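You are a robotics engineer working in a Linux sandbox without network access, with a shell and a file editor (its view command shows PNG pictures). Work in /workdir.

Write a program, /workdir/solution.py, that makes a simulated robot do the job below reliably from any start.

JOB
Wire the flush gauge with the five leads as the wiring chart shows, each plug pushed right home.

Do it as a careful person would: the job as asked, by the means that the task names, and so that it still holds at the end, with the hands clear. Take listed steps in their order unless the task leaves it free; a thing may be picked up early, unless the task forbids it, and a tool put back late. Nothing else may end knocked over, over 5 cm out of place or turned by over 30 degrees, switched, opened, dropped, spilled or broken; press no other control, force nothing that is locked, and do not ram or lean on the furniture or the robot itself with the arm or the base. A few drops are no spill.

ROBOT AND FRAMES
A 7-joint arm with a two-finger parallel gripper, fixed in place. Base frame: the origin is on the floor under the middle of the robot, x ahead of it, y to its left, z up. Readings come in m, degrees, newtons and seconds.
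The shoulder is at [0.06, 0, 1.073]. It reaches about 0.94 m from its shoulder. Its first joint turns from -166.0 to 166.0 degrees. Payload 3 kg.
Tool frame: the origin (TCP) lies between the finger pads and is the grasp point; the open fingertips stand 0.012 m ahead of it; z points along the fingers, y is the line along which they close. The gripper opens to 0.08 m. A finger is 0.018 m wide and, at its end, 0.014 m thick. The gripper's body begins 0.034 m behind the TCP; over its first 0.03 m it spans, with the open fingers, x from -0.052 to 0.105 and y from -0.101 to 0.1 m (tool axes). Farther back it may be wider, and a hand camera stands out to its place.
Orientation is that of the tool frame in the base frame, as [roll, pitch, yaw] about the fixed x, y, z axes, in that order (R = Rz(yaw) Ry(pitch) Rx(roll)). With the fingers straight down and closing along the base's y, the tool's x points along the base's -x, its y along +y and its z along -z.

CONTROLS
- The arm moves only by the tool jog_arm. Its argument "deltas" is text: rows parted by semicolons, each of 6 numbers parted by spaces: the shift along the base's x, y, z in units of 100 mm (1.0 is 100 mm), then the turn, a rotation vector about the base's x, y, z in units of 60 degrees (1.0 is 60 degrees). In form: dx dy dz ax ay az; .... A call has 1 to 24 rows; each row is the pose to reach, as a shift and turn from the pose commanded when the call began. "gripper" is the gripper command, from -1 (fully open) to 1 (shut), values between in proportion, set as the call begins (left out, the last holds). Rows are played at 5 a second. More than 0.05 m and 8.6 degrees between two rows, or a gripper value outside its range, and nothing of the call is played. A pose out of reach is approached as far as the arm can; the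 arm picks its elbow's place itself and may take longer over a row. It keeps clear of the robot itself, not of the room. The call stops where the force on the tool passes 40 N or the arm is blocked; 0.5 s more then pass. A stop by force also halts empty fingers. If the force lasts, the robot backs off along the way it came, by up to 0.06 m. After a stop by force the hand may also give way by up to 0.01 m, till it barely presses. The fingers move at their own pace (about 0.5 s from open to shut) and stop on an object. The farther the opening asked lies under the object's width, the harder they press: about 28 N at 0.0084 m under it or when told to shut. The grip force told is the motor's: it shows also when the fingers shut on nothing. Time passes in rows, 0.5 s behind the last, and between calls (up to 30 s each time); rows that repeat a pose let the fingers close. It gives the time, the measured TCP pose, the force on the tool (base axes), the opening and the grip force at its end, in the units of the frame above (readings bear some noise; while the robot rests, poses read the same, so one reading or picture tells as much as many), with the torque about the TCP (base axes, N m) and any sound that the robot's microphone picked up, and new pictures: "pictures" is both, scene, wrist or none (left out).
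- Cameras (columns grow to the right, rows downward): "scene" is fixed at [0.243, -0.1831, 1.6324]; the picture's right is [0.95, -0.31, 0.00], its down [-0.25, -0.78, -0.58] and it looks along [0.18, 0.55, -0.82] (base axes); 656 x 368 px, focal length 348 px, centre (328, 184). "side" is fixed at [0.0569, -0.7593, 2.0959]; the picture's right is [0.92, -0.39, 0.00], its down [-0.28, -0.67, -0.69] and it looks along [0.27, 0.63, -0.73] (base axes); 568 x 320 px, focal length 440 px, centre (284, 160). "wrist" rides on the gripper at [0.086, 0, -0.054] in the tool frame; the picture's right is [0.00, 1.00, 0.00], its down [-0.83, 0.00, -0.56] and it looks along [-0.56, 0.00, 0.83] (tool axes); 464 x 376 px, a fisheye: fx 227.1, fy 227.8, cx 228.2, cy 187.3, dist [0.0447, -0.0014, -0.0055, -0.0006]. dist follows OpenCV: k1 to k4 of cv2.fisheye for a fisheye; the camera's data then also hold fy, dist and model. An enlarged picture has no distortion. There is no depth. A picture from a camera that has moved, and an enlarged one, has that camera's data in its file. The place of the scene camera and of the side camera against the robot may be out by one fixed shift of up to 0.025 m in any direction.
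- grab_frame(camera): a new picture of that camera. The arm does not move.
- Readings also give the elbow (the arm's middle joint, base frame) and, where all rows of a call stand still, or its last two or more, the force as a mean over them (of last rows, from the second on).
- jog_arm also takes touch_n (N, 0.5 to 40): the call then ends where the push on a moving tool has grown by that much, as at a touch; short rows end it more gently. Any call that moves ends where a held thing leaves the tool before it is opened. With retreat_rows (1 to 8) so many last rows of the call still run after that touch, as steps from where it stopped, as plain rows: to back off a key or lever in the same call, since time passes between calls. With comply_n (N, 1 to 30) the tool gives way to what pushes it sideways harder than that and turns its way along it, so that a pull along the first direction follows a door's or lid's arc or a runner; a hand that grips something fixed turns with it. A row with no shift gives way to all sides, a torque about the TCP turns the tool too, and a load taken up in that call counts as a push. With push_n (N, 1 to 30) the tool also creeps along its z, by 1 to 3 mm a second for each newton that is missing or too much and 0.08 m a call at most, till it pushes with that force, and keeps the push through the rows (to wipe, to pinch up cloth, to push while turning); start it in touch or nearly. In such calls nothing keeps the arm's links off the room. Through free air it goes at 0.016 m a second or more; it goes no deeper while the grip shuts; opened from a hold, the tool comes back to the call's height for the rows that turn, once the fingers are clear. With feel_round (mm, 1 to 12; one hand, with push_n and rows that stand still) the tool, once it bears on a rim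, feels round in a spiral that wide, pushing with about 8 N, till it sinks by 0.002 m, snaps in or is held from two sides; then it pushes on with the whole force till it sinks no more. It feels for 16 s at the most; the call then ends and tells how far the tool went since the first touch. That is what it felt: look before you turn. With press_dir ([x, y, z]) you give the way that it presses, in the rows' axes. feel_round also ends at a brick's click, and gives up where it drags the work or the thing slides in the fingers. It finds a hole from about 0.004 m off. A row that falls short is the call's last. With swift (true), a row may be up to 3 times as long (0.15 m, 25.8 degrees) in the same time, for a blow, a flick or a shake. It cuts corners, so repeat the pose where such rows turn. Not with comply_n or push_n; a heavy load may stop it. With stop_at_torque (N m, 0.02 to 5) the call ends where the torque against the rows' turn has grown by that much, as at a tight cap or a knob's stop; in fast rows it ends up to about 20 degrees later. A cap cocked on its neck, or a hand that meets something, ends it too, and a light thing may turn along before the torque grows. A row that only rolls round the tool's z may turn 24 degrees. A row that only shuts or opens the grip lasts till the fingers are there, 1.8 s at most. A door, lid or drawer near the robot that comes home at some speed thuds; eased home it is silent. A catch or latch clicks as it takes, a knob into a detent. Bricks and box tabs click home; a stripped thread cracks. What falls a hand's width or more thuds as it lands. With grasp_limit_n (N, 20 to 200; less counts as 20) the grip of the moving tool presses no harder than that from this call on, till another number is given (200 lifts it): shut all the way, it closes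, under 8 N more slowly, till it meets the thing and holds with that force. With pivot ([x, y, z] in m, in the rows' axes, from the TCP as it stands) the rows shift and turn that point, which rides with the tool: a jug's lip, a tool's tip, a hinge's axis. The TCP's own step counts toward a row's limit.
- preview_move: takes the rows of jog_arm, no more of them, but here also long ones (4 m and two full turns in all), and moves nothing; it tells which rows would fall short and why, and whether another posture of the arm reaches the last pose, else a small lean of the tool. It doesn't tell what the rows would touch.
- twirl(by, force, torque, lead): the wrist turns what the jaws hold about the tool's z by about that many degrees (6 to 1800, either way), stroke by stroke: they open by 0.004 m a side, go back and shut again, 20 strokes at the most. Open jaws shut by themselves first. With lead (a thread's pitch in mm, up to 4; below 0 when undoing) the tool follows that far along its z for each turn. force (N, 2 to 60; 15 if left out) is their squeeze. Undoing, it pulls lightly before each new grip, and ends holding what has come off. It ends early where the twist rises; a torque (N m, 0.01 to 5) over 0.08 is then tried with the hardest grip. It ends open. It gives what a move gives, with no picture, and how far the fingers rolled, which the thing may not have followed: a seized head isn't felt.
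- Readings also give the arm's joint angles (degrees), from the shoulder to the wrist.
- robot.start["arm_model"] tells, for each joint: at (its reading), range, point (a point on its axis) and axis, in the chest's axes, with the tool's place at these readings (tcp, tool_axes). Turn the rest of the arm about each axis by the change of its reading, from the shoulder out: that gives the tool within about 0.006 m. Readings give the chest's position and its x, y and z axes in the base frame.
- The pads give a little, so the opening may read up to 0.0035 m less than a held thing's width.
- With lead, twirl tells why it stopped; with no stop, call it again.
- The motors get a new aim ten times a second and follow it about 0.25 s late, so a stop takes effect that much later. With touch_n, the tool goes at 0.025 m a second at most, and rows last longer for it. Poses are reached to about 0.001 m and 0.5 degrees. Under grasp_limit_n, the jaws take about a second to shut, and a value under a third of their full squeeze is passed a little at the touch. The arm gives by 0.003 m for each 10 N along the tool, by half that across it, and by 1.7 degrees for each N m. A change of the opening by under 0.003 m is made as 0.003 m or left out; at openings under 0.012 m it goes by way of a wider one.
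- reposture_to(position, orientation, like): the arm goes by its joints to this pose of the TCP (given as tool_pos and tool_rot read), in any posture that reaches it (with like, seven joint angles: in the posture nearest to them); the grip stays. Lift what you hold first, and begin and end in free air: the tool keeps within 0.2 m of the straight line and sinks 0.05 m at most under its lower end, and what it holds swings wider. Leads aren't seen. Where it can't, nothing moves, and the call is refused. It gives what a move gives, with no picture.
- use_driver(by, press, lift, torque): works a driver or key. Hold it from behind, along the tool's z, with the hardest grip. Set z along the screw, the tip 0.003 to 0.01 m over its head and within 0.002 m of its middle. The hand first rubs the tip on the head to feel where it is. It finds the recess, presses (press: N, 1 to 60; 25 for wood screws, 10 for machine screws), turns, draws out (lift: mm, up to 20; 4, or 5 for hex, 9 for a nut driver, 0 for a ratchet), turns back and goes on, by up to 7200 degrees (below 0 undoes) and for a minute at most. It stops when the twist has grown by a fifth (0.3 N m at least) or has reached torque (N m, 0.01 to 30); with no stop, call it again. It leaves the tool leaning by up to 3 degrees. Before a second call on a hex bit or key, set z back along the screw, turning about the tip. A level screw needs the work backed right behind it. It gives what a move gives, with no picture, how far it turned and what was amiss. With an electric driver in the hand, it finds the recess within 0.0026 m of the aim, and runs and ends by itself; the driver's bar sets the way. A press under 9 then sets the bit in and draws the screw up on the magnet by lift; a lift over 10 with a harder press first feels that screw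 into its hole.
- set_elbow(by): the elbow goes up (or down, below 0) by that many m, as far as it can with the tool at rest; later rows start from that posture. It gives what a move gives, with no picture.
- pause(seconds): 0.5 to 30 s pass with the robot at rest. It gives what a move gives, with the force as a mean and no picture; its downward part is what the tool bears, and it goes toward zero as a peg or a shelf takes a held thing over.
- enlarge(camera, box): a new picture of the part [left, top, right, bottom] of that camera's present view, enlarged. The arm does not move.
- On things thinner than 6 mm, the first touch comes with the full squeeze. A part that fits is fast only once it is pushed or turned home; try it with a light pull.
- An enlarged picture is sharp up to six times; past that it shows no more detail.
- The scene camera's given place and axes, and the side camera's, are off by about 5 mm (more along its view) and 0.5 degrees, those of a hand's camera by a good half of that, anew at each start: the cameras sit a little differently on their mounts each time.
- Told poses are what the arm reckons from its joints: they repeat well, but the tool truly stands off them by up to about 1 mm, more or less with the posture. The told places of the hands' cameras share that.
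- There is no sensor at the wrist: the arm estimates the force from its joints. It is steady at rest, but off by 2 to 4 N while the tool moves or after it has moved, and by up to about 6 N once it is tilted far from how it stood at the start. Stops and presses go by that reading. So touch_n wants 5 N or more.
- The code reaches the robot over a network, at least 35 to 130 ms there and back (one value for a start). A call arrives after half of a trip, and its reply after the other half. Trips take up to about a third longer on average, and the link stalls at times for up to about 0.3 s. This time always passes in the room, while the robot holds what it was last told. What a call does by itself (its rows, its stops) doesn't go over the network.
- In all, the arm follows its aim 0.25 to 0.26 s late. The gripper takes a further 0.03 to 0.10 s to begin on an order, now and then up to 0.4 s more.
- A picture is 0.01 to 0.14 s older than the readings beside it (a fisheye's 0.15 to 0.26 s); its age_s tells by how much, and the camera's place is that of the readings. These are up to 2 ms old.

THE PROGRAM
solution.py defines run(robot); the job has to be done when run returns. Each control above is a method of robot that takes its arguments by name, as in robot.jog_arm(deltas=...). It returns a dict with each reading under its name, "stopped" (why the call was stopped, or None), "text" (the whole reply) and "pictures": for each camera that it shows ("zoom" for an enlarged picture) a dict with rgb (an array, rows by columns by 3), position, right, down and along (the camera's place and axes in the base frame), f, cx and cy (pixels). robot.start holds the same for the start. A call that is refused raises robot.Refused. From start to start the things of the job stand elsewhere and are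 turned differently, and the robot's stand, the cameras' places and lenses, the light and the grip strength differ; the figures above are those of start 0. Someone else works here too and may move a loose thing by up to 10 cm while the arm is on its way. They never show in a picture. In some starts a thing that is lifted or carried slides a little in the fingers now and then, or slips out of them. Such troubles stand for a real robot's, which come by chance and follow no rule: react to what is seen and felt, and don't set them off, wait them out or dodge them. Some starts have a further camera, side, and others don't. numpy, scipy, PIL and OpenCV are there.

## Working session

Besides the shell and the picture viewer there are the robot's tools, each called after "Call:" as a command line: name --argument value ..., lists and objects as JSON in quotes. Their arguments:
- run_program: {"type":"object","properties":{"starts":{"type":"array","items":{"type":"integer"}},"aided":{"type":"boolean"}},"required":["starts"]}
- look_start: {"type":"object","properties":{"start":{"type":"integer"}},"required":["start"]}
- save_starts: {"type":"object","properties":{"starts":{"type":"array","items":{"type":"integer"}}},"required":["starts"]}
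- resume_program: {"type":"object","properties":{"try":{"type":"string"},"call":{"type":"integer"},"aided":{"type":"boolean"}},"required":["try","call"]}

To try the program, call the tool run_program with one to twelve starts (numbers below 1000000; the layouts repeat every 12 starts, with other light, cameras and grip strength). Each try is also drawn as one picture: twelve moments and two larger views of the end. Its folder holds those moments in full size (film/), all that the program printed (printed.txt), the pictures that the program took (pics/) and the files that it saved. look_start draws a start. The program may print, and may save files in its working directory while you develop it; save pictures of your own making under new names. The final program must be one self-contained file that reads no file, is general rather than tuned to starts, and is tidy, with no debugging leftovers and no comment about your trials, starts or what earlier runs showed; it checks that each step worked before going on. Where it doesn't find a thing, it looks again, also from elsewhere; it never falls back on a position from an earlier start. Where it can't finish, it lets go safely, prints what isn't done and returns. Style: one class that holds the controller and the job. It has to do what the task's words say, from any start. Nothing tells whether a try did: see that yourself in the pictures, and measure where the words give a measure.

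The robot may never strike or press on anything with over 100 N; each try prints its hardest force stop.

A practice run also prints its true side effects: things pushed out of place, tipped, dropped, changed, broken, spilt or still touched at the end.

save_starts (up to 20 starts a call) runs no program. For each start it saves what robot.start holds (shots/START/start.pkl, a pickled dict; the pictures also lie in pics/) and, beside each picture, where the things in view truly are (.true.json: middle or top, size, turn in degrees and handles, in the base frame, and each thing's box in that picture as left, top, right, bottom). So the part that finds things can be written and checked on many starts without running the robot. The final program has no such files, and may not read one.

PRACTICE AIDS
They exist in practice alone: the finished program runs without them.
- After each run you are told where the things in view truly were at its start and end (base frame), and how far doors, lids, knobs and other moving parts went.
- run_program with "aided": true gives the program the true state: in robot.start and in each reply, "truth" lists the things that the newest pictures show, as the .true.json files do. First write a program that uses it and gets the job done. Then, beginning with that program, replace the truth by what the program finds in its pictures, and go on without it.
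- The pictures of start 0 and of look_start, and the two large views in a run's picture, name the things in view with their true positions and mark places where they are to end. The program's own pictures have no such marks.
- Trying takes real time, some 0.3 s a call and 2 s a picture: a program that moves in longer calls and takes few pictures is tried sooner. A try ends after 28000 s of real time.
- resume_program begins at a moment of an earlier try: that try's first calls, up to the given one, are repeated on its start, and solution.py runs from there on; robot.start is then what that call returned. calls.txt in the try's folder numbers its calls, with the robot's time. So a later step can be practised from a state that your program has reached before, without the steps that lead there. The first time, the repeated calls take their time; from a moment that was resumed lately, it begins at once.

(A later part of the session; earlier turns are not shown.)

View /workdir/v/a.png

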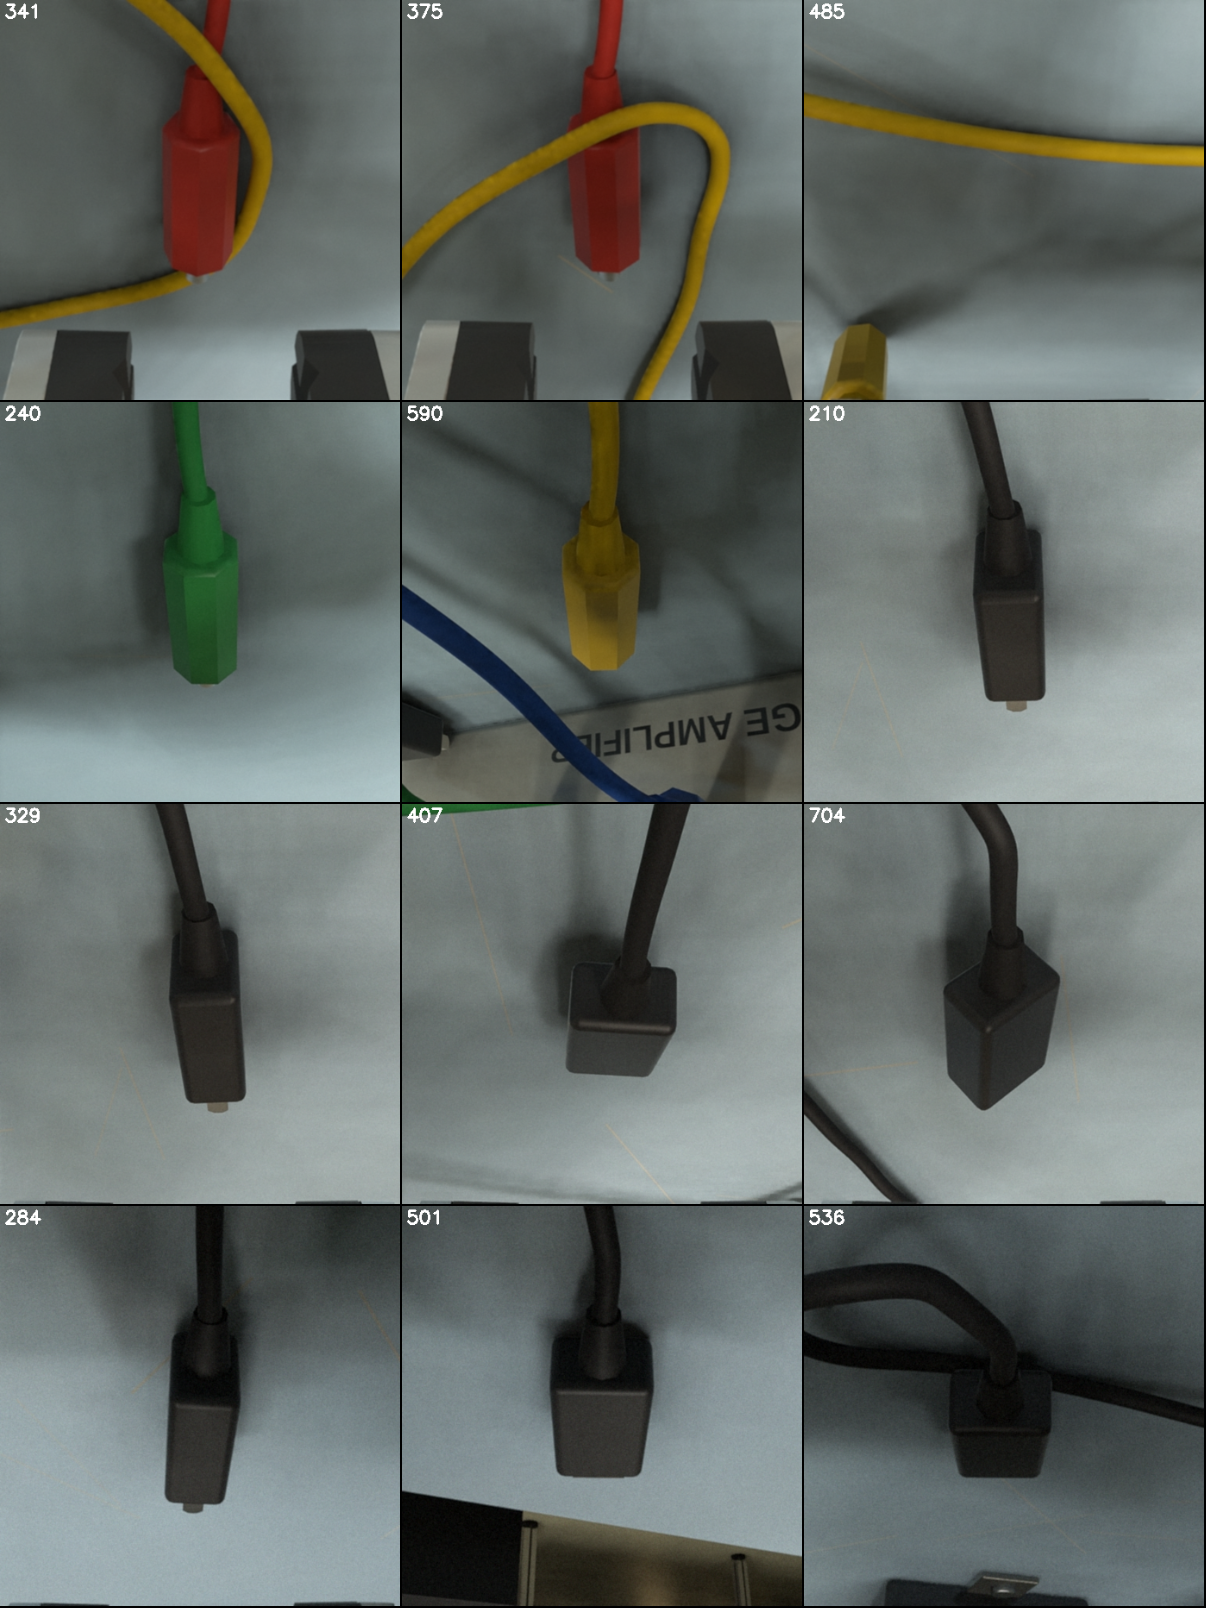

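```bash
cd /workdir && wc -l src/*.py && cat src/00_head.py src/10_motion.py
```

```text
  315 src/00_head.py
  155 src/10_motion.py
   94 src/20_gauge.py
   72 src/25_chart.py
   95 src/30_bench.py
  187 src/40_plan.py
  227 src/50_job.py
   14 src/60_run.py
 1159 total
"""Wires the flush gauge as its wiring chart shows.

The hand camera surveys the gauge, reads the chart and maps the leads. One lead after the other is then lifted by a plug
until it hangs free, and laid on top of the others with its far plug in a clear place, so that no cords wind round each
other. Each plug is pushed home until it snaps. A lead whose plugs cannot be taken as they lie is first moved by its cord.

A pose is (position, heading, lean, roll): the fingers point down, lean along the heading and roll about it.
"""
import functools
import itertools
import operator
from types import SimpleNamespace

import cv2
import numpy as np
from scipy import ndimage, signal
from scipy.optimize import least_squares, linear_sum_assignment
from scipy.spatial.transform import Rotation

UP = np.array([0.0, 0.0, 1.0])
FIRST = operator.itemgetter(0)

# The hand camera's nominal place and axes (right, down, along) in the tool frame.
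CAMERA_PLACE = np.array([0.086, 0.0, -0.054])
CAMERA_AXES = np.array([[0.0, 1.0, 0.0], [-0.82696, 0.0, -0.56227], [-0.56227, 0.0, 0.82696]])

# The arm's lengths, how near and far from the shoulder it gets, and how far the hand bends back from the forearm.
UPPER_ARM, FOREARM, WRIST_OFFSET, HAND_LENGTH = 0.327, 0.393, 0.088, 0.207
NEAREST_FLANGE, FARTHEST_WRIST, BACK_BEND = 0.31, 0.71, 23.0

# Boxes are (low corner, high corner). These are the hand's, behind its fingers, in the tool frame.
HAND_BOXES = [((-0.021, -0.102, -0.085), (0.021, 0.102, -0.034)), ((-0.027, -0.102, -0.11), (0.027, 0.102, -0.085)),
              ((-0.052, -0.017, -0.086), (-0.02, 0.017, -0.045)), ((0.02, -0.019, -0.09), (0.056, 0.019, -0.05)),
              ((0.056, -0.014, -0.09), (0.098, 0.014, -0.05)), ((0.098, -0.014, -0.095), (0.122, 0.014, -0.068)),
              ((-0.055, -0.055, -0.16), (0.055, 0.055, -0.11))]

# The gauge's frame is (depth behind the sockets' faces, left of the amplifier's middle, height over the bench).
SOCKETS = {0.32: 'probe', 0.21: 'probe', 0.10: 'channel', 0.05: 'channel', 0.0: 'channel', -0.05: 'channel',
           -0.10: 'data', -0.21: 'probe', -0.30: 'probe', -0.40: 'readout'}
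PROBES = [left for left, kind in SOCKETS.items() if kind == 'probe']
SOCKET_HEIGHT = 0.045
GAUGE_BOXES = [((0.0, -0.13, 0.0), (0.135, 0.13, 0.095)), ((0.0, -0.444, 0.0), (0.1, -0.356, 0.145)),
               ((-0.023, -0.412, 0.0), (0.0, -0.388, 0.006)), ((0.018, -0.35, 0.0), (0.1, 0.37, 0.007)),
               ((0.105, -0.37, 0.0), (0.3, 0.39, 0.13)),
               *[((0.0, left - 0.016, 0.0), (0.105, left + 0.016, 0.078)) for left in PROBES]]
# The labels of the round sockets: rise over the socket, half the side of the field, heights of a character.
LABELS = {'probe': (0.021, 0.0105, (0.009, 0.020)), 'channel': (0.029, 0.015, (0.012, 0.027))}
CHART_DEPTH, CHART_HEIGHT, CHART_LEAN = 0.30, 0.22, np.radians(18.0)
BENCH_LEVEL, BENCH_DEPTH = 0.74, 0.335
CLEAR_HEIGHT = 0.22

# The map of the bench: the depth and left of its first cell, its rows and columns, and the size of a cell.
MAP_CORNER, MAP_SHAPE, MAP_STEP = np.array([0.12, 0.7]), (521, 1401), 0.001

# A plug's body as half its length, width and height. The black plug is flat, and may stand on its edge.
ROUND, FLAT, ON_EDGE = (0.0162, 0.0072, 0.0072), (0.0153, 0.0093, 0.0066), (0.0153, 0.0066, 0.0093)
PIN, RELIEF = 0.010, 0.013
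CORD_WIDTH = 0.004
# A lead held by a plug: how far the other plug's tip hangs below the fingers and behind them, and how high it is lifted.
HANG, HANG_BACK, LIFT = 0.57, 0.055, 0.64

# The leads' colours as log(R/G), log(B/G) against the bench.
CHROMA = {'red': (1.1, -0.15), 'yellow': (0.22, -1.15), 'green': (-0.7, -0.6), 'blue': (-0.38, 0.52)}
COLOURS = (*CHROMA, 'black')


def changed(record, **fields):
    return SimpleNamespace(**{**vars(record), **fields})


def unit(vector):
    return vector / (np.linalg.norm(vector, axis=-1, keepdims=True) + 1e-12)


def ahead(heading):
    """The level direction of a heading in degrees."""
    angle = np.radians(heading)
    return np.stack([np.cos(angle), np.sin(angle), 0.0 * angle], -1)


def bearing(vector):
    """The heading of a direction."""
    return np.degrees(np.arctan2(vector[..., 1], vector[..., 0]))


def wrap(angle):
    return (angle + 180.0) % 360.0 - 180.0


def askew(heading, other):
    """The smaller angle between two lines."""
    return abs(wrap(2.0 * (heading - other))) / 2.0


@functools.lru_cache(4096)
def attitude(heading, lean, roll):
    """The tool's axes at a pose, as columns; the camera is behind the fingers."""
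    return Rotation.from_euler('ZXY', [heading, roll, -lean], degrees=True).as_matrix() @ np.diag([-1.0, 1.0, -1.0])


def raised(pose, rise):
    return pose[0] + rise * UP, *pose[1:]


def between(start, end, step, eased=False):
    """Poses from behind start up to end, no more than a step apart; evenly spaced, or with a gentle start and stop."""
    turn = np.subtract(end[1:], start[1:])
    count = max(np.linalg.norm(end[0] - start[0]) / step, np.linalg.norm(turn) / 7.5)
    shares = np.linspace(0.0, 1.0, int(1.6 * count) + 10 if eased else int(count) + 2)[1:]
    return [(start[0] + (end[0] - start[0]) * share, *(start[1:] + turn * share))
            for share in (np.sin(shares * np.pi / 2) ** 2 if eased else shares)]


def viewpoint(point, distance, *angles):
    """The pose from which the hand camera looks straight at a point."""
    return point - attitude(*angles) @ (CAMERA_AXES[2] * distance + CAMERA_PLACE), *angles


def finger_boxes(inner, outer):
    """The fingers in the tool frame, with their pads anywhere between two openings."""
    return [((-half, min(sides), back), (half, max(sides), front))
            for half, thickness, back, front in ((0.009, 0.014, -0.009, 0.012), (0.0105, 0.026, -0.037, -0.009))
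            for sides in np.outer((1, -1), (inner / 2, outer / 2 + thickness))]


@functools.cache
def hand_points(opening):
    """Points on the hand and on the room that its fingers sweep, in the tool frame."""
    points = []
    for boxes, spacing in ((finger_boxes(0.0, opening), 0.005), (HAND_BOXES, 0.012)):
        for low, high in np.array(boxes):
            lines = [np.linspace(a, b, int((b - a) / spacing) + 2) for a, b in zip(low, high)]
            grid = np.stack(np.meshgrid(*lines), -1).reshape(-1, 3)
            points.append(grid[(grid == high)[:, 2] | ((grid == low) | (grid == high))[:, :2].all(1)])
    return np.concatenate(points)


def rays_meet(origin, points, boxes, margin):
    """Which of the rays from an origin through points meet one of the boxes."""
    inverse = np.moveaxis(1.0 / (points - origin + 1e-12), -1, 0).copy()
    met = np.zeros(points.shape[:-1], bool)
    for low, high in np.array(boxes):
        first, second = (inverse * (corner - origin)[:, None, None] for corner in (low - margin, high + margin))
        met |= np.minimum(first, second).max(0).clip(0.0) < np.maximum(first, second).min(0)
    return met


def project(view, points):
    """Pixel indices (column, row) of points in a view."""
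    local = (np.asarray(points) - view.origin) @ view.axes.T
    if view.dist is None:
        scale = 1.0 / np.maximum(local[..., 2], 1e-6)
    else:
        radius = np.hypot(local[..., 0], local[..., 1]) + 1e-12
        angle = np.minimum(np.arctan2(radius, local[..., 2]), 1.5)
        scale = angle * np.polyval(np.r_[view.dist[::-1], 1.0], angle ** 2) / radius
    return local[..., :2] * scale[..., None] * view.focal + view.centre


def sample(image, pixels):
    """Image values at a table of sub-pixel places; NaN outside the image."""
    return cv2.remap(image, pixels.astype(np.float32), None, cv2.INTER_LINEAR, borderValue=(np.nan,) * 4)


def plane_grid(centre, right, down, half_width, half_height, step):
    """A raster of points on a plane, rows by columns by 3."""
    columns, rows = (np.arange(-round(h / step), round(h / step) + 1) * step for h in (half_width, half_height))
    return centre + columns[None, :, None] * right + rows[:, None, None] * down


def rectify(view, grid):
    return sample(view.rgb, project(view, grid))


def morph(mask, operation, size):
    return cv2.morphologyEx(mask.astype(np.uint8), operation, cv2.getStructuringElement(cv2.MORPH_ELLIPSE, (size, size))) > 0


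def blobs(mask, least):
    """The connected parts of a mask that have at least so many pixels, largest first."""
    count, labels, stats, _ = cv2.connectedComponentsWithStats(mask.astype(np.uint8))
    order = sorted(range(1, count), key=lambda k: -stats[k, cv2.CC_STAT_AREA])
    return [labels == k for k in order if stats[k, cv2.CC_STAT_AREA] >= least]


def distances(mask):
    """How far each cell of the map is from a mask."""
    return cv2.distanceTransform((~mask).astype(np.uint8), cv2.DIST_L2, 5) * MAP_STEP


def cells(points):
    """The rows and columns on the map of points in the gauge's frame."""
    index = ((MAP_CORNER - points[..., :2]) / MAP_STEP).round().clip(0, np.array(MAP_SHAPE) - 1).astype(int)
    return index[..., 0], index[..., 1]


def chroma(rgb, reference):
    """Log colour ratios and log brightness against a reference colour."""
    ratio = np.log((rgb + 4.0) / (reference + 4.0))
    return ratio[..., ::2] - ratio[..., 1:2], ratio.max(-1)


def likeness(tint, colour):
    """How much of a lead's colour there is in each pixel: about 1 on the lead, 0 on grey or other colours."""
    target = np.array(CHROMA[colour])
    along, across = tint @ target / (target @ target), tint @ [-target[1], target[0]] / (target @ target)
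    return np.nan_to_num(along - 1.5 * np.maximum(abs(across) - 0.35 * along, 0.0))


def likenesses(rgb, background):
    """The likeness of each pixel to each of the five leads."""
    tint, brightness = chroma(rgb, background)
    grey = np.clip(2.5 - 5.0 * np.linalg.norm(tint - (0.1, -0.1), axis=-1), 0.0, 1.0)
    return {**{colour: likeness(tint, colour) for colour in CHROMA}, 'black': grey * (1.0 - np.exp(brightness))}


def character(grey, heights, rank):
    """The dark mark of a fitting height that ranks first, cut out and normalised; None if there is none."""
    ink = 1.0 - np.nan_to_num(grey / np.nanpercentile(grey, 80), nan=1.0)
    _, _, stats, middles = cv2.connectedComponentsWithStats((ink > 0.5 * np.percentile(ink, 98)).astype(np.uint8))
    marks = [k for k, (_, y, width, height, _) in enumerate(stats) if k and heights[0] < height < heights[1]
             and 0.3 * height < width < 1.3 * height and y > 0 and y + height < len(grey)]
    if not marks:
        return None
    x, y, width, height, _ = stats[min(marks, key=lambda k: rank(middles[k]))]
    cut = cv2.resize(ink[y:y + height, x:x + width].astype(np.float32), (16, 20), interpolation=cv2.INTER_AREA)
    cut = cv2.GaussianBlur(cut, (0, 0), 0.8).ravel()
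    return unit(cut - cut.mean())


def new_plug(colour, middle, heading):
    shape = FLAT if colour == 'black' else ROUND
    return SimpleNamespace(colour=colour, shape=shape, middle=middle, heading=heading, pitch=0.0)


def centre_line(mask):
    """Cells in the middle of a single, fairly straight cord on the map, and the cord's angles there."""
    offsets = np.arange(-20.0, 21.0)
    bell = np.exp(-(offsets / 11.0) ** 2)
    mass, down, right, *squares = (cv2.sepFilter2D(mask.astype(np.float32), -1, bell * offsets ** j, bell * offsets ** i)[mask]
                                   for i, j in ((0, 0), (1, 0), (0, 1), (2, 0), (1, 1), (0, 2)))
    spread = (squares[0] - squares[2] + 2j * squares[1]) / mass
    thickness = ((squares[0] + squares[2]) / mass - abs(spread)) / 2
    good = (np.hypot(down, right) < 0.8 * mass) & (thickness < 4.5) & (abs(spread) > 40.0)
    return np.argwhere(mask)[good], np.degrees(np.angle(spread[good])) / 2


def plug_axes(heading, pitch):
    """The axes of a plug, or of several, as columns: along the pin, to its left, up."""
    return Rotation.from_euler('ZY', np.stack([heading, -pitch], -1), degrees=True).as_matrix()


@functools.cache
def plug_templates(shape):
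    """A plug on the map, turned in steps of 5 degrees: body and cord count for it, their border against it."""
    forward, left = np.mgrid[42:-43:-1, 42:-43:-1] * MAP_STEP
    x, y, _ = ahead(np.arange(0.0, 360.0, 5.0)).T[..., None, None]
    along, across = forward * x + left * y, abs(left * x - forward * y)
    outside = np.maximum(abs(along) - shape[0] - 0.001, across - shape[1])
    tail = (along < 0.0) & (along > -0.04) & (across < np.interp(-along, (shape[0], 0.03), (0.0045, 0.0025)))
    inside = (outside < 0.0) | tail
    return ((inside - 0.5 * ((outside < 0.004) & ~inside)) / inside.sum((1, 2), keepdims=True)).astype(np.float32)


def match_plug(mask, blob, shape):
    """How well a plug covers a blob on the map at best, on which cell, and at which angle."""
    row, column = (int(index.mean()) for index in np.nonzero(blob))
    patch = np.pad(mask, 60)[None, row:row + 121, column:column + 121].astype(np.float32)
    scores = signal.fftconvolve(patch, plug_templates(shape)[:, ::-1, ::-1], 'valid', axes=(1, 2))
    turn, down, right = np.unravel_index(scores.argmax(), scores.shape)
    return scores.max(), tuple(np.clip((row + down - 18, column + right - 18), 0, np.array(mask.shape) - 1)), 5.0 * turn


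def outline(plug, view):
    """Points on the outline of a plug's body and strain relief in a view, in the plug's axes, and its normals there."""
    circle = ahead(np.arange(0.0, 360.0, 15.0))[:, ::-1]
    ring = np.sign(circle) * abs(circle) ** (1.0 if plug.shape == ROUND else 0.2) * plug.shape
    end, relief = np.outer((plug.shape[0], RELIEF), (1.0, 0.0, 0.0))
    parts = np.r_[ring + end, ring - end], np.r_[circle * 0.0044 - end, circle * 0.003 - end - relief]
    pixels = [project(view, plug.middle + part @ plug_axes(plug.heading, plug.pitch).T).astype(np.float32) for part in parts]
    hulls = [cv2.convexHull(part, returnPoints=False)[:, 0] for part in pixels]
    points, normals = [], []
    for own, other in ((0, 1), (1, 0)):
        loop = np.r_[hulls[own], hulls[own][0]]
        sides = np.diff(pixels[own][loop], axis=0)
        lengths = np.r_[0.0, np.linalg.norm(sides, axis=1).cumsum()]
        for place in np.interp(np.arange(0.0, lengths[-1], 6.0), lengths, np.arange(len(loop))):
            side, share = int(place), place % 1.0
            pixel = pixels[own][loop[side]] + share * sides[side]
            if cv2.pointPolygonTest(pixels[other][hulls[other]], pixel.tolist(), False) < 0:
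                points.append((1.0 - share, share) @ parts[own][loop[side:side + 2]])
                normals.append(unit(sides[side])[::-1] * (1.0, -1.0))
    return np.array(points).reshape(-1, 3), np.array(normals).reshape(-1, 2)


def fit_plug(plug, view, spans):
    """The plug whose outline best meets the edges in a view, within spans: along, left (mm), heading, pitch (degrees)."""
    down, right = np.gradient(cv2.GaussianBlur(np.log(view.rgb + 6.0), (0, 0), 1.2), axis=(0, 1))
    edges = np.stack([(right * right).sum(2), (right * down).sum(2), (down * down).sum(2)], -1)
    strength = np.sqrt(edges[..., :1] + edges[..., 2:])
    edges /= strength * (strength + 0.03) + 1e-9
    for scale, count, blur in ((1.0, 17, 3.0), (0.3, 9, 1.5), (0.1, 7, 0.5)):
        points, normals = outline(plug, view)
        if not len(points):
            return changed(plug, score=0.0)
        x, y = normals.T
        steps = np.array(list(itertools.product(*[np.linspace(-span, span, count) if span else [0.0] for span in spans]))) * scale
        middles = plug.middle + 0.001 * steps[:, :2] @ ahead(plug.heading + np.array([0.0, 90.0]))
        turns = plug_axes(plug.heading + steps[:, 2], plug.pitch + steps[:, 3])
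        met = sample(cv2.GaussianBlur(edges, (0, 0), blur), project(view, middles[:, None] + points @ turns.transpose(0, 2, 1)))
        scores = (np.nan_to_num(met) * np.c_[x * x - y * y / 2, 3.0 * x * y, y * y - x * x / 2]).sum(2).mean(1)
        best = scores.argmax()
        plug = changed(plug, middle=middles[best], heading=plug.heading + steps[best, 2], pitch=plug.pitch + steps[best, 3],
                       score=scores[best])
    return plug
class GaugeWirer:
    """The controller and the job. A step that does not work raises RuntimeError."""

    def __init__(self, robot):
        self.robot = robot
        self.shoulder = np.add(robot.start['chest position'], robot.start['arm_model']['point'][1])
        self.reply = self.position = self.axes = self.width = None
        self.heading = self.lean = self.roll = 0.0
        self.camera_error = np.zeros(6)
        self.origin = self.facing = self.frame = None
        self.wiring, self.plugged, self.cords = {}, {}, {}
        self.loose, self.suspects = [], set()
        self.tried, self.landings = ({colour: [] for colour in COLOURS} for _ in range(2))
        self.in_doubt, self.topple_side = False, 1.0
        self.note(robot.start)
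        self.lens = self.look()

    # ------------------------------------------------------------------ moving

    def note(self, reply):
        """Takes over the readings of a reply. A plug that pops out puts all plugs in doubt."""
        self.reply, self.position, self.width = reply, np.array(reply['tool_pos'], float), reply['gripper_width']
        self.axes = Rotation.from_euler('xyz', reply['tool_rot'], degrees=True).as_matrix()
        heading, self.roll, pitch = Rotation.from_matrix(self.axes * (-1.0, 1.0, -1.0)).as_euler('ZXY', degrees=True)
        self.heading, self.lean = self.heading + wrap(heading - self.heading), -pitch
        self.in_doubt |= self.heard('pop')

    def heard(self, sound):
        return sound in (self.reply.get('heard') or '')

    def pose(self):
        return self.position, self.heading, self.lean, self.roll

    def rows(self, poses):
        """Poses as rows from the present pose."""
        rows = []
        for position, *angles in poses:
            turn = Rotation.from_matrix(attitude(*angles) @ self.axes.T).as_rotvec(degrees=True)
            rows.append(' '.join('%.5f' % value for value in np.r_[(position - self.position) * 10.0, turn / 60.0]))
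        return '; '.join(rows)

    def follow(self, poses, **options):
        """Goes through poses; tells whether it got to the last without being stopped."""
        poses = poses + poses[-1:]
        while poses:
            self.note(self.robot.jog_arm(deltas=self.rows(poses[:24]), pictures='none', **options))
            if self.reply['stopped'] or 'out of reach' in self.reply['text']:
                return False
            poses = poses[23:] if len(poses) > 24 else []
        return True

    def move(self, pose, step=0.035, **options):
        """Goes straight to a pose; tells whether it got there."""
        return self.follow(between(self.pose(), pose, step), **options)

    def move_by(self, shift, step=0.035, **options):
        return self.move((self.position + shift, *self.pose()[1:]), step, **options)

    def nudge(self, shift, count=3, **options):
        """Holds a shift from the commanded pose for some rows."""
        rows = ['%.5f %.5f %.5f 0 0 0' % tuple(shift * 10.0)] * count
        self.note(self.robot.jog_arm(deltas='; '.join(rows), pictures='none', **options))

    def grip(self, opening):
        """Sets the fingers' opening; 0 shuts them with the full squeeze."""
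        self.nudge(0.0 * UP, gripper=1.0 - opening / 0.04)

    def settle(self, seconds=1.2):
        self.note(self.robot.pause(seconds=seconds))

    def rise(self, height):
        """Raises the hand to at least a height over the bench."""
        short = self.place(0.0, 0.0, height)[2] - self.position[2]
        return short < 0.005 or self.move_by(short * UP, 0.03)

    def fly(self, pose):
        """Takes the empty hand to a pose high over the bench, with the elbow up; tells whether it got there."""
        self.rise(CLEAR_HEIGHT)
        azimuth = float(bearing(self.flange(pose)))
        orientation = Rotation.from_matrix(attitude(*pose[1:])).as_euler('xyz', degrees=True)
        try:
            reply = self.robot.reposture_to(position=pose[0].tolist(), orientation=orientation.tolist(),
                                            like=[azimuth, 0.0, 0.0, 130.0, 0.0, 50.0, azimuth - float(pose[1])])
        except self.robot.Refused:
            return False
        self.heading = pose[1]
        self.note(reply)
        return np.linalg.norm(self.position - pose[0]) < 0.01

    def flange(self, pose):
        """The flange's place from the shoulder at a pose."""
        return pose[0] - HAND_LENGTH * attitude(*pose[1:])[:, 2] - self.shoulder

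    def wrist(self, pose):
        """The wrist's place from the shoulder at a pose."""
        flange, along = self.flange(pose), attitude(*pose[1:])[:, 2]
        return flange - WRIST_OFFSET * unit(flange - (flange @ along) * along)

    def unwound(self, position, heading):
        """A heading within the turn that the wrist can make at a place, and how far it is from that turn's ends."""
        middle = bearing(position - self.shoulder) + 45.0
        return middle + wrap(heading - middle), 180.0 - abs(wrap(heading - middle))

    def strain(self, pose):
        """0 where the arm holds a pose at ease, 1 at its limits."""
        flange, wrist, along = self.flange(pose), self.wrist(pose), attitude(*pose[1:])[:, 2]
        reach, radius = np.linalg.norm(wrist), np.linalg.norm(flange[:2])
        slope = np.arcsin(wrist[2] / reach) - np.arccos(min((FOREARM ** 2 + reach ** 2 - UPPER_ARM ** 2) / (2.0 * FOREARM * reach), 1.0))
        bend = np.degrees(np.arctan2(along[2], along[:2] @ flange[:2] / radius) - slope)
        margins = ((FARTHEST_WRIST - reach) / 0.05, (radius - NEAREST_FLANGE) / 0.05, wrap(BACK_BEND - bend) / 8.0,
                   0.2 + self.unwound(*pose[:2])[1] / 50.0)
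        return max(1.0 - min(margins), 0.0)

    def within_reach(self, pose):
        """A pose moved out from the robot's column, or in toward it, as far as the arm needs."""
        flange = self.flange(pose) * (1.0, 1.0, 0.0)
        for shift in np.arange(max(NEAREST_FLANGE - np.linalg.norm(flange), 0.0), -0.4, -0.003):
            moved = pose[0] + shift * unit(flange), *pose[1:]
            if np.linalg.norm(self.wrist(moved)) < FARTHEST_WRIST - 0.01:
                break
        return moved

    # ------------------------------------------------------------------ looking

    @staticmethod
    def mounted(view, error):
        """A view with the camera's place and axes that follow from the tool's pose and the mounting error."""
        return changed(view, origin=view.tool_position + view.tool_axes @ (CAMERA_PLACE + error[:3]),
                       axes=CAMERA_AXES @ Rotation.from_rotvec(error[3:]).as_matrix().T @ view.tool_axes.T)

    def as_view(self, picture):
        left, _, right = np.linalg.svd(np.array([picture['right'], picture['down'], picture['along']], float))
        tool_axes = (left @ right).T @ CAMERA_AXES
        fisheye = picture.get('model') == 'fisheye'
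        view = SimpleNamespace(
            rgb=picture['rgb'].astype(np.float32), opening=self.width, tool_axes=tool_axes,
            tool_position=np.array(picture['position'], float) - tool_axes @ CAMERA_PLACE,
            focal=np.array([picture['f'], picture['fy'] if fisheye else picture['f']]),
            centre=np.array([picture['cx'], picture['cy']]) - 0.5,
            dist=np.array(picture['dist'], float) if fisheye else None)
        return self.mounted(view, self.camera_error)

    def look(self):
        """A whole picture from the hand camera."""
        return self.as_view(self.robot.grab_frame(camera='wrist')['pictures']['wrist'])

    def zoom(self, point, radius):
        """An enlarged picture of what lies within a radius of a point."""
        view = self.mounted(changed(self.lens, tool_position=self.position, tool_axes=self.axes), self.camera_error)
        size = np.array(view.rgb.shape[1::-1])
        half = np.clip(view.focal[0] * np.arctan2(radius, np.linalg.norm(point - view.origin)), 38.0, size.min() / 2 - 1.0)
        middle = np.clip(project(view, point), half, size - half)
        box = np.r_[middle - half, middle + half].round().astype(int).tolist()
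        return self.as_view(self.robot.enlarge(camera='wrist', box=box)['pictures']['zoom'])
```

```bash
cd /workdir && cat src/30_bench.py src/40_plan.py
```

```text
    # ------------------------------------------------------------------ the leads

    def map_grid(self):
        """The map's cells as points, at the height of a plug's middle."""
        half = (np.array(MAP_SHAPE) - 1) * MAP_STEP / 2
        return plane_grid(self.place(*(MAP_CORNER - half), ROUND[2]), -self.frame[1], -self.frame[0], *half[::-1], MAP_STEP)

    def hidden(self, view, grid):
        """Which points of a grid show the gauge, a plug that is in or a finger in a view."""
        points = grid[1::3, 1::3]
        in_tool = [(place - view.tool_position) @ view.tool_axes for place in (view.origin, points)]
        met = (rays_meet(self.in_gauge(view.origin), self.in_gauge(points), self.fixed_boxes(), 0.003)
               | rays_meet(*in_tool, finger_boxes(view.opening, view.opening), 0.002))
        return cv2.resize(met.astype(np.uint8), grid.shape[1::-1], interpolation=cv2.INTER_NEAREST) > 0

    def map_leads(self, view, grid):
        """A mask for each lead on a piece of the map, and the mask of what was seen."""
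        rgb = rectify(view, grid)
        seen = ~np.isnan(rgb[..., 0]) & ~self.hidden(view, grid)
        depth = self.in_gauge(grid[:, :1])[..., 0]
        on_bench = seen & (depth > 0.007 - BENCH_DEPTH)
        rgb[~on_bench] = np.median(rgb[on_bench][::7], 0) if on_bench.any() else 0.0
        shares = likenesses(rgb, cv2.medianBlur(rgb.astype(np.uint8), 61))
        masks = {colour: (share > 0.38) & on_bench for colour, share in shares.items()}
        shaded = distances(np.any([masks[colour] for colour in CHROMA], 0)) < 0.0065
        labels, count = ndimage.label(masks['black'], np.ones((3, 3)))
        masks['black'] &= (np.bincount(labels[~shaded & (depth < 0.0)], minlength=count + 1) > 40)[labels]
        return masks, seen

    def find_plugs(self, masks, grid):
        """The loose plugs on a piece of the map, each with a score."""
        anything = morph(np.any(list(masks.values()), 0), cv2.MORPH_CLOSE, 3)
        for colour, mask in masks.items():
            bridged = morph(mask, cv2.MORPH_CLOSE, 3) | morph(mask, cv2.MORPH_CLOSE, 9) & anything
            for blob in blobs(morph(bridged, cv2.MORPH_OPEN, 11), 130)[:4]:
                score, cell, angle = match_plug(bridged, blob, FLAT if colour == 'black' else ROUND)
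                if score > 0.55:
                    yield changed(new_plug(colour, grid[cell], self.facing + angle), score=score)

    def check(self, left):
        """The plug of a socket as it is seen from here, and whether it is plainly home."""
        plug = self.plugged[left]
        guess = changed(plug, middle=plug.middle - 0.004 * self.frame[0])
        seen = fit_plug(guess, self.zoom(guess.middle, 0.04), (8.0, 3.0, 12.0, 0.0))
        gap = (plug.middle - seen.middle) @ self.frame[0]
        return seen, seen.score > 0.45 and gap < 0.002 and askew(seen.heading, self.facing) < 5.0

    def scan(self, offset):
        """Maps the cords and the loose plugs from above. While in doubt it also inspects the plugs that are in."""
        grid, inspecting = self.map_grid(), self.in_doubt
        lefts = self.in_gauge(grid[0])[:, 1]
        stations = (np.array([0.41, 0.14, -0.13, -0.4]) + offset)[::1 if self.in_gauge(self.position)[1] > 0.0 else -1]
        nearest = np.full(MAP_SHAPE, np.inf)
        self.cords, self.in_doubt, found = {colour: np.zeros(MAP_SHAPE, bool) for colour in self.wiring}, False, []
        for station in stations:
            position = self.place(-0.11, station, 0.29)
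            outward = (position - self.shoulder) * (1.0, 1.0, 0.0)
            pose = position - unit(outward) * max(np.linalg.norm(outward) - 0.72, 0.0), self.facing, -12.0, 0.0
            if not (station != stations[0] and self.move(pose, 0.045) or self.fly(pose)):
                self.in_doubt |= inspecting
                continue
            self.settle(0.8)
            for left in self.plugged:
                if inspecting and stations[abs(stations - left).argmin()] == station and not self.check(left)[1]:
                    self.suspects.add(left)
            view = self.zoom(self.place(-0.165, station, 0.0), 0.23)
            piece = np.s_[:, slice(*np.nonzero(abs(lefts - station) < 0.3)[0][[0, -1]])]
            masks, seen = self.map_leads(view, grid[piece])
            distance = np.where(seen, abs(lefts[piece[1]] - self.in_gauge(view.origin)[1]), np.inf)
            for colour, mask in masks.items():
                np.copyto(self.cords[colour][piece], mask, where=distance < nearest[piece])
            nearest[piece] = np.minimum(nearest[piece], distance)
            found += [(plug.score - np.linalg.norm((plug.middle - view.origin)[:2]), plug)
                      for plug in self.find_plugs(masks, grid[piece])]
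        self.loose = []
        for _, plug in sorted(found, key=lambda entry: -entry[0]):
            gaps = [np.linalg.norm(other.middle - plug.middle) for other in self.loose if other.colour == plug.colour]
            if len(gaps) < len(self.free_sockets(plug.colour)) and min(gaps, default=1.0) > 0.02:
                self.loose.append(plug)

    def sight(self, plug):
        """A plug as it lies now, seen from close by."""
        self.settle()
        view = self.zoom(plug.middle, 0.04)
        guesses = [changed(plug, shape=shape, middle=np.r_[plug.middle[:2], self.origin[2] + shape[2] + 0.0002])
                   for shape in ((FLAT, ON_EDGE) if plug.colour == 'black' else (ROUND,))]
        guesses = [fit_plug(guess, view, (7.0, 7.0, 10.0, 0.0)) for guess in guesses]
        guesses += [fit_plug(guess, view, (7.0, 4.0, 10.0, 0.0)) for guess in guesses]
        level = max(guesses, key=lambda seen: seen.score)
        tilted = fit_plug(level, view, (3.0, 0.0, 0.0, 10.0))
        if abs(tilted.pitch) < 2.5 or tilted.score < level.score + 0.03:
            return level
        ray = tilted.middle - view.origin
        return changed(tilted, middle=tilted.middle + ray / ray[2] * plug.shape[0] * np.radians(abs(tilted.pitch)))

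    # ------------------------------------------------------------------ planning

    def free_sockets(self, colour):
        return [left for left in self.wiring[colour] if left not in self.plugged]

    def footprint(self, plug, behind, margin):
        """The cells under a plug's body and some length behind it."""
        length, width, _ = np.array(plug.shape) + margin
        corners = [(length, width, 0.0), (length, -width, 0.0), (-length - behind, -width, 0.0), (-length - behind, width, 0.0)]
        rows, columns = cells(self.in_gauge(plug.middle + corners @ plug_axes(plug.heading, 0.0).T))
        return cv2.fillConvexPoly(np.zeros(MAP_SHAPE, np.uint8), np.c_[columns, rows].astype(np.int32), 1) > 0

    def heights(self, plugs=()):
        """The map of how high the hand has to stay to clear the gauge, the plugs that are in and some loose plugs."""
        heights = np.full(MAP_SHAPE, -1.0, np.float32)
        for plug in plugs:
            heights[self.footprint(plug, RELIEF, 0.002)] = 0.021
        for low, high in np.array(self.fixed_boxes()):
            rows, columns = cells(np.array([high + 0.002, low - 0.002]))
            patch = heights[rows[0]:rows[1] + 1, columns[0]:columns[1] + 1]
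            patch[:] = np.maximum(patch, high[2] + 0.003)
        return heights

    def other_leads(self, colour):
        return morph(np.any([mask for other, mask in self.cords.items() if other != colour], 0), cv2.MORPH_OPEN, 2)

    def surroundings(self, plug):
        """What is around a plug: the heights of other things, how far cords are, and whether one lies over it."""
        others = self.other_leads(plug.colour)
        own = morph(self.cords[plug.colour] & ~self.footprint(plug, 0.035, 0.005), cv2.MORPH_OPEN, 2)
        return SimpleNamespace(heights=self.heights([other for other in self.loose if other is not plug]),
                               cords=distances(others | own), covered=(others & self.footprint(plug, 0.0, -0.003)).sum() > 12)

    def hand(self, pose, opening):
        """Points on the hand at a pose, in the gauge's frame."""
        return self.in_gauge(pose[0]) + hand_points(round(opening, 3)) @ (self.frame @ attitude(*pose[1:])).T

    def fits(self, pose, opening, heights):
        points = self.hand(pose, opening)
        return bool((points[:, 2] > heights[cells(points)]).all())

    def room(self, grasp, cords):
        """How far the fingertips of a grasp stay from cords."""
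        points = self.hand(grasp.pose, grasp.opening)
        return cords[cells(points[points[:, 2] < points[:, 2].min() + 0.005])].min()

    def grasp_at(self, point, heading, lean, width, skew, tips):
        """A grasp on something of a width that lies askew to the hand, with the fingertips so high over the bench."""
        height = tips + 0.012 * np.cos(np.radians(lean)) + 0.009 * abs(np.sin(np.radians(lean)))
        position, angle = np.r_[point[:2], self.origin[2] + height], np.radians(skew)
        opening = (width + 0.005) / np.cos(angle) + 0.018 * np.tan(angle) + max(0.013 - width, 0.004)
        return SimpleNamespace(pose=(position, self.unwound(position, heading)[0], lean, 0.0), width=width, opening=opening)

    def body_grasp(self, plug, around, lean, back):
        """The cost of a grasp on a plug's body, some way back from its middle, and that grasp; None if it cannot be made."""
        where = plug.middle - back * ahead(plug.heading), plug.heading, lean, 2.0 * plug.shape[1], 0.0
        grasp = self.grasp_at(*where, 0.002)
        strain = self.strain(grasp.pose)
        if strain > 1.0 or not self.fits(grasp.pose, grasp.opening, around.heights):
            return None
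        room = self.room(grasp, around.cords)
        cost = 0.6 * strain ** 2 + 50.0 * max(0.006 - room, 0.0) + 0.3 * around.covered
        if room > 0.0015:
            return cost, grasp
        return cost + 0.5 + abs(lean) / 40.0 + 1.7 * around.covered, self.grasp_at(*where, CORD_WIDTH + 0.001)

    def lined_up(self, plug, pose, left, gap, roll):
        """The pose in which a hand that took a plug at a pose holds it square to a socket, with a gap to the face."""
        held = (plug.middle - pose[0]) @ attitude(*pose[1:]) * (1.0, 0.0, 1.0)
        angles = self.facing, pose[2] - plug.pitch, roll
        return self.place(-gap - plug.shape[0], left, SOCKET_HEIGHT) - attitude(*angles) @ held, *angles

    def plug_grasps(self, plug, around, left):
        """The grasps with which a loose plug can go into a socket, with their costs."""
        for lean, back in itertools.product((14.0, 7.0, 21.0, 28.0, 0.0), (0.003, 0.007, 0.0, 0.012)):
            found = self.body_grasp(plug, around, lean, back)
            if not found:
                continue
            cost, grasp = found
            homes = [self.lined_up(plug, grasp.pose, left, 0.0, roll)
                     for roll in ((0.0, 6.0, 12.0, -6.0, -12.0) if plug.shape == ROUND else (0.0,))]
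            for extra, home in sorted(((self.strain(home) ** 2 + 0.01 * abs(home[3]), home) for home in homes), key=FIRST):
                if extra < 0.9 and self.fits(home, grasp.opening, around.heights):
                    extra += 0.004 * abs(lean - 12.0) + 15.0 * abs(back - 0.003)
                    yield cost + extra, changed(grasp, socket=left, roll=home[3])
                    break

    def cord_grasps(self, colour, left):
        """The grasps on a lead's cord, with their costs. Before the gauge the fingers stand off centre."""
        heights, others, grid = self.heights(self.loose), distances(self.other_leads(colour)), self.map_grid()
        headings = self.facing + np.arange(0.0, 360.0, 15.0)
        places, angles = centre_line(self.cords[colour])
        for k in np.unique(places // 8, axis=0, return_index=True)[1]:
            point, course = grid[tuple(places[k])], self.facing + angles[k]
            aside = max(self.in_gauge(point)[0] + 0.024, 0.0)
            far = min([0.2] + [np.linalg.norm(plug.middle - point) for plug in self.loose if plug.colour == colour])
            for heading, lean in itertools.product(headings[askew(headings, course) < 40.0], (0.0, -18.0, 18.0)):
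                grasp = self.grasp_at(point - aside * self.frame[0], heading, lean, CORD_WIDTH, askew(heading, course), 0.0)
                grasp = changed(grasp, opening=grasp.opening + 2.0 * aside, socket=left)
                if aside < 0.025 and self.fits(grasp.pose, grasp.opening, heights) and self.strain(grasp.pose) < 1.0:
                    yield (3.0 * far + 0.6 * self.strain(grasp.pose) ** 2 + (askew(heading, course) / 55.0) ** 2 + 0.01 * abs(lean)
                           + 20.0 * aside + 3.0 / (1.0 + (self.room(grasp, others) / 0.003) ** 2)), grasp

    def crowding(self, colour, middles, headings):
        """A cost for each place where a plug might be laid, for being near other leads, the gauge or an edge."""
        others = distances(self.other_leads(colour))
        clear = np.min([others[cells(self.in_gauge(middles + along * ahead(headings)))] for along in (-0.03, 0.0, 0.03)], 0)
        depths, lefts, _ = self.in_gauge(middles).T
        radii = np.linalg.norm((middles - self.shoulder)[:, :2], axis=1)
        return (1.5 * np.exp(-clear / 0.02) + 25.0 * (abs(depths + 0.2) - 0.07).clip(0.0)
                + 40.0 * (abs(lefts) - 0.55).clip(0.0) + 12.0 * (abs(radii - 0.55) - 0.19).clip(0.0))

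    def lay_line(self, plug):
        """The poses through which a hanging lead is laid along the bench, so that its far plug comes to lie as given."""
        heading = self.facing + wrap(plug.heading + 180.0 - self.facing) * 2 / 3
        over = np.r_[plug.middle[:2], self.origin[2]] + HANG_BACK * ahead(heading)
        tip = plug.shape[0] + PIN
        return [(over + (tip - along) * ahead(plug.heading) + height * UP, heading, 14.0, 0.0)
                for along, height in ((0.0, LIFT), (0.0, HANG - 0.01), (0.38, HANG - 0.41))]

    def landing(self, colour, left):
        """The cost of the best place for a lead's far plug while the other goes into a socket, and the plug in that place."""
        middles = self.map_grid()[200:420:10, ::10].reshape(-1, 3)
        depths, sideways, _ = (self.in_gauge(middles) - (-0.12, left, 0.0)).T
        headings = self.facing + np.copysign(90.0, sideways)
        other, = set(self.wiring[colour]) - {left}
        costs = (self.crowding(colour, middles, headings) + 30.0 * (np.hypot(depths, sideways) - 0.42).clip(0.0)
                 + 12.0 * (0.35 - abs(sideways)).clip(0.0) ** 2 + 0.5 * (sideways * (other - left) < 0.0))
        for middle in self.landings[colour]:
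            costs += 0.5 * (np.linalg.norm(middles - middle, axis=1) < 0.06)
        around = SimpleNamespace(heights=self.heights(), cords=np.ones(MAP_SHAPE), covered=False)
        options = []
        for k in np.argsort(costs):
            plug = new_plug(colour, middles[k], headings[k])
            if self.strain(self.lay_line(plug)[0]) < 0.75:
                options.append((costs[k] + min([3.0] + [cost for cost, _ in self.plug_grasps(plug, around, other)]), plug))
                if len(options) > 40 or min(options, key=FIRST)[0] < costs[k] + 0.3:
                    break
        return min(options, key=FIRST)

    def options(self, colour):
        """The steps that can come next for a lead: cost, method, plug and grasp.

        A lead that is begun is finished first. Of the others, those come first that have to be fetched, then those
        nearest the gauge, which the plugs that are in would hem in.
        """
        free = self.free_sockets(colour)
        plugs = [(plug, self.surroundings(plug)) for plug in self.loose if plug.colour == colour]
        direct = [(cost, self.connect, plug, grasp) for (plug, around), left in itertools.product(plugs, free)
                  for cost, grasp in self.plug_grasps(plug, around, left)]
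        if len(free) < 2:
            seated = [self.plugged[left] for left in self.wiring[colour] if left in self.plugged]
            return (direct + [(2.5, self.start_over, plug, plug.grasp) for plug in seated if free]
                    + [(-3.0, self.reseat, plug, plug.grasp) for plug in seated if plug.grasp.socket in self.suspects])
        landings = {left: self.landing(colour, left)[0] for left in free}
        rank = 8.0 + 8.0 * np.median(np.r_[0.2, np.nonzero(self.cords[colour])[0] * MAP_STEP])
        options = [(rank + cost + 0.7 * landings[grasp.socket], *option, grasp) for cost, *option, grasp in direct]
        if not direct or len(self.tried[colour]) > 1:
            options += [((rank + 1.0 if direct else 5.0) + cost, self.fetch, new_plug(colour, grasp.pose[0], grasp.pose[1]), grasp)
                        for cost, grasp in self.cord_grasps(colour, min(landings, key=landings.get))]
        return options

    def choices(self):
        """The steps that can come next, best first. A grasp that failed before is put off."""
        choices = []
        for colour in sorted(self.wiring, key=lambda colour: len(self.free_sockets(colour))):
            if len(self.free_sockets(colour)) == 2 and min([np.inf] + [choice[0] for choice in choices]) < 2.0:
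                break
            for cost, step, plug, grasp in self.options(colour):
                near = [np.linalg.norm(position - grasp.pose[0]) < 0.02 for position in self.tried[colour]]
                choices.append((cost + 0.2 * len(near) + 0.7 * sum(near), step, plug, grasp))
        return [choice[1:] for choice in sorted(choices, key=FIRST)]

    def resting_pose(self, colour):
        """A pose near by at which what is held can be laid down clear of other things, within its cord's reach."""
        level = self.grasp_at(self.position, self.heading, 14.0, self.width, 0.0, 0.002).pose[0]
        places = plane_grid(level, *self.frame[:2], 0.25, 0.25, 0.01).reshape(-1, 3)
        costs = self.crowding(colour, places, self.heading) + 2.0 * np.linalg.norm(places - level, axis=1)
        for left in set(self.wiring[colour]) & set(self.plugged):
            costs += 30.0 * (np.linalg.norm(places - self.place(-0.12, left, 0.0), axis=1) - 0.4).clip(0.0)
        heights = self.heights()
        for place in places[np.argsort(costs)[:600]]:
            pose = place, self.heading, self.lean, 0.0
            if self.strain(pose) < 0.9 and self.fits(pose, self.width + 0.01, heights):
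                return self.grasp_at(place, self.heading, self.lean, self.width, 0.0, 0.002).pose[0], *pose[1:]
        raise RuntimeError('there is no place for the %s lead' % colour)
```

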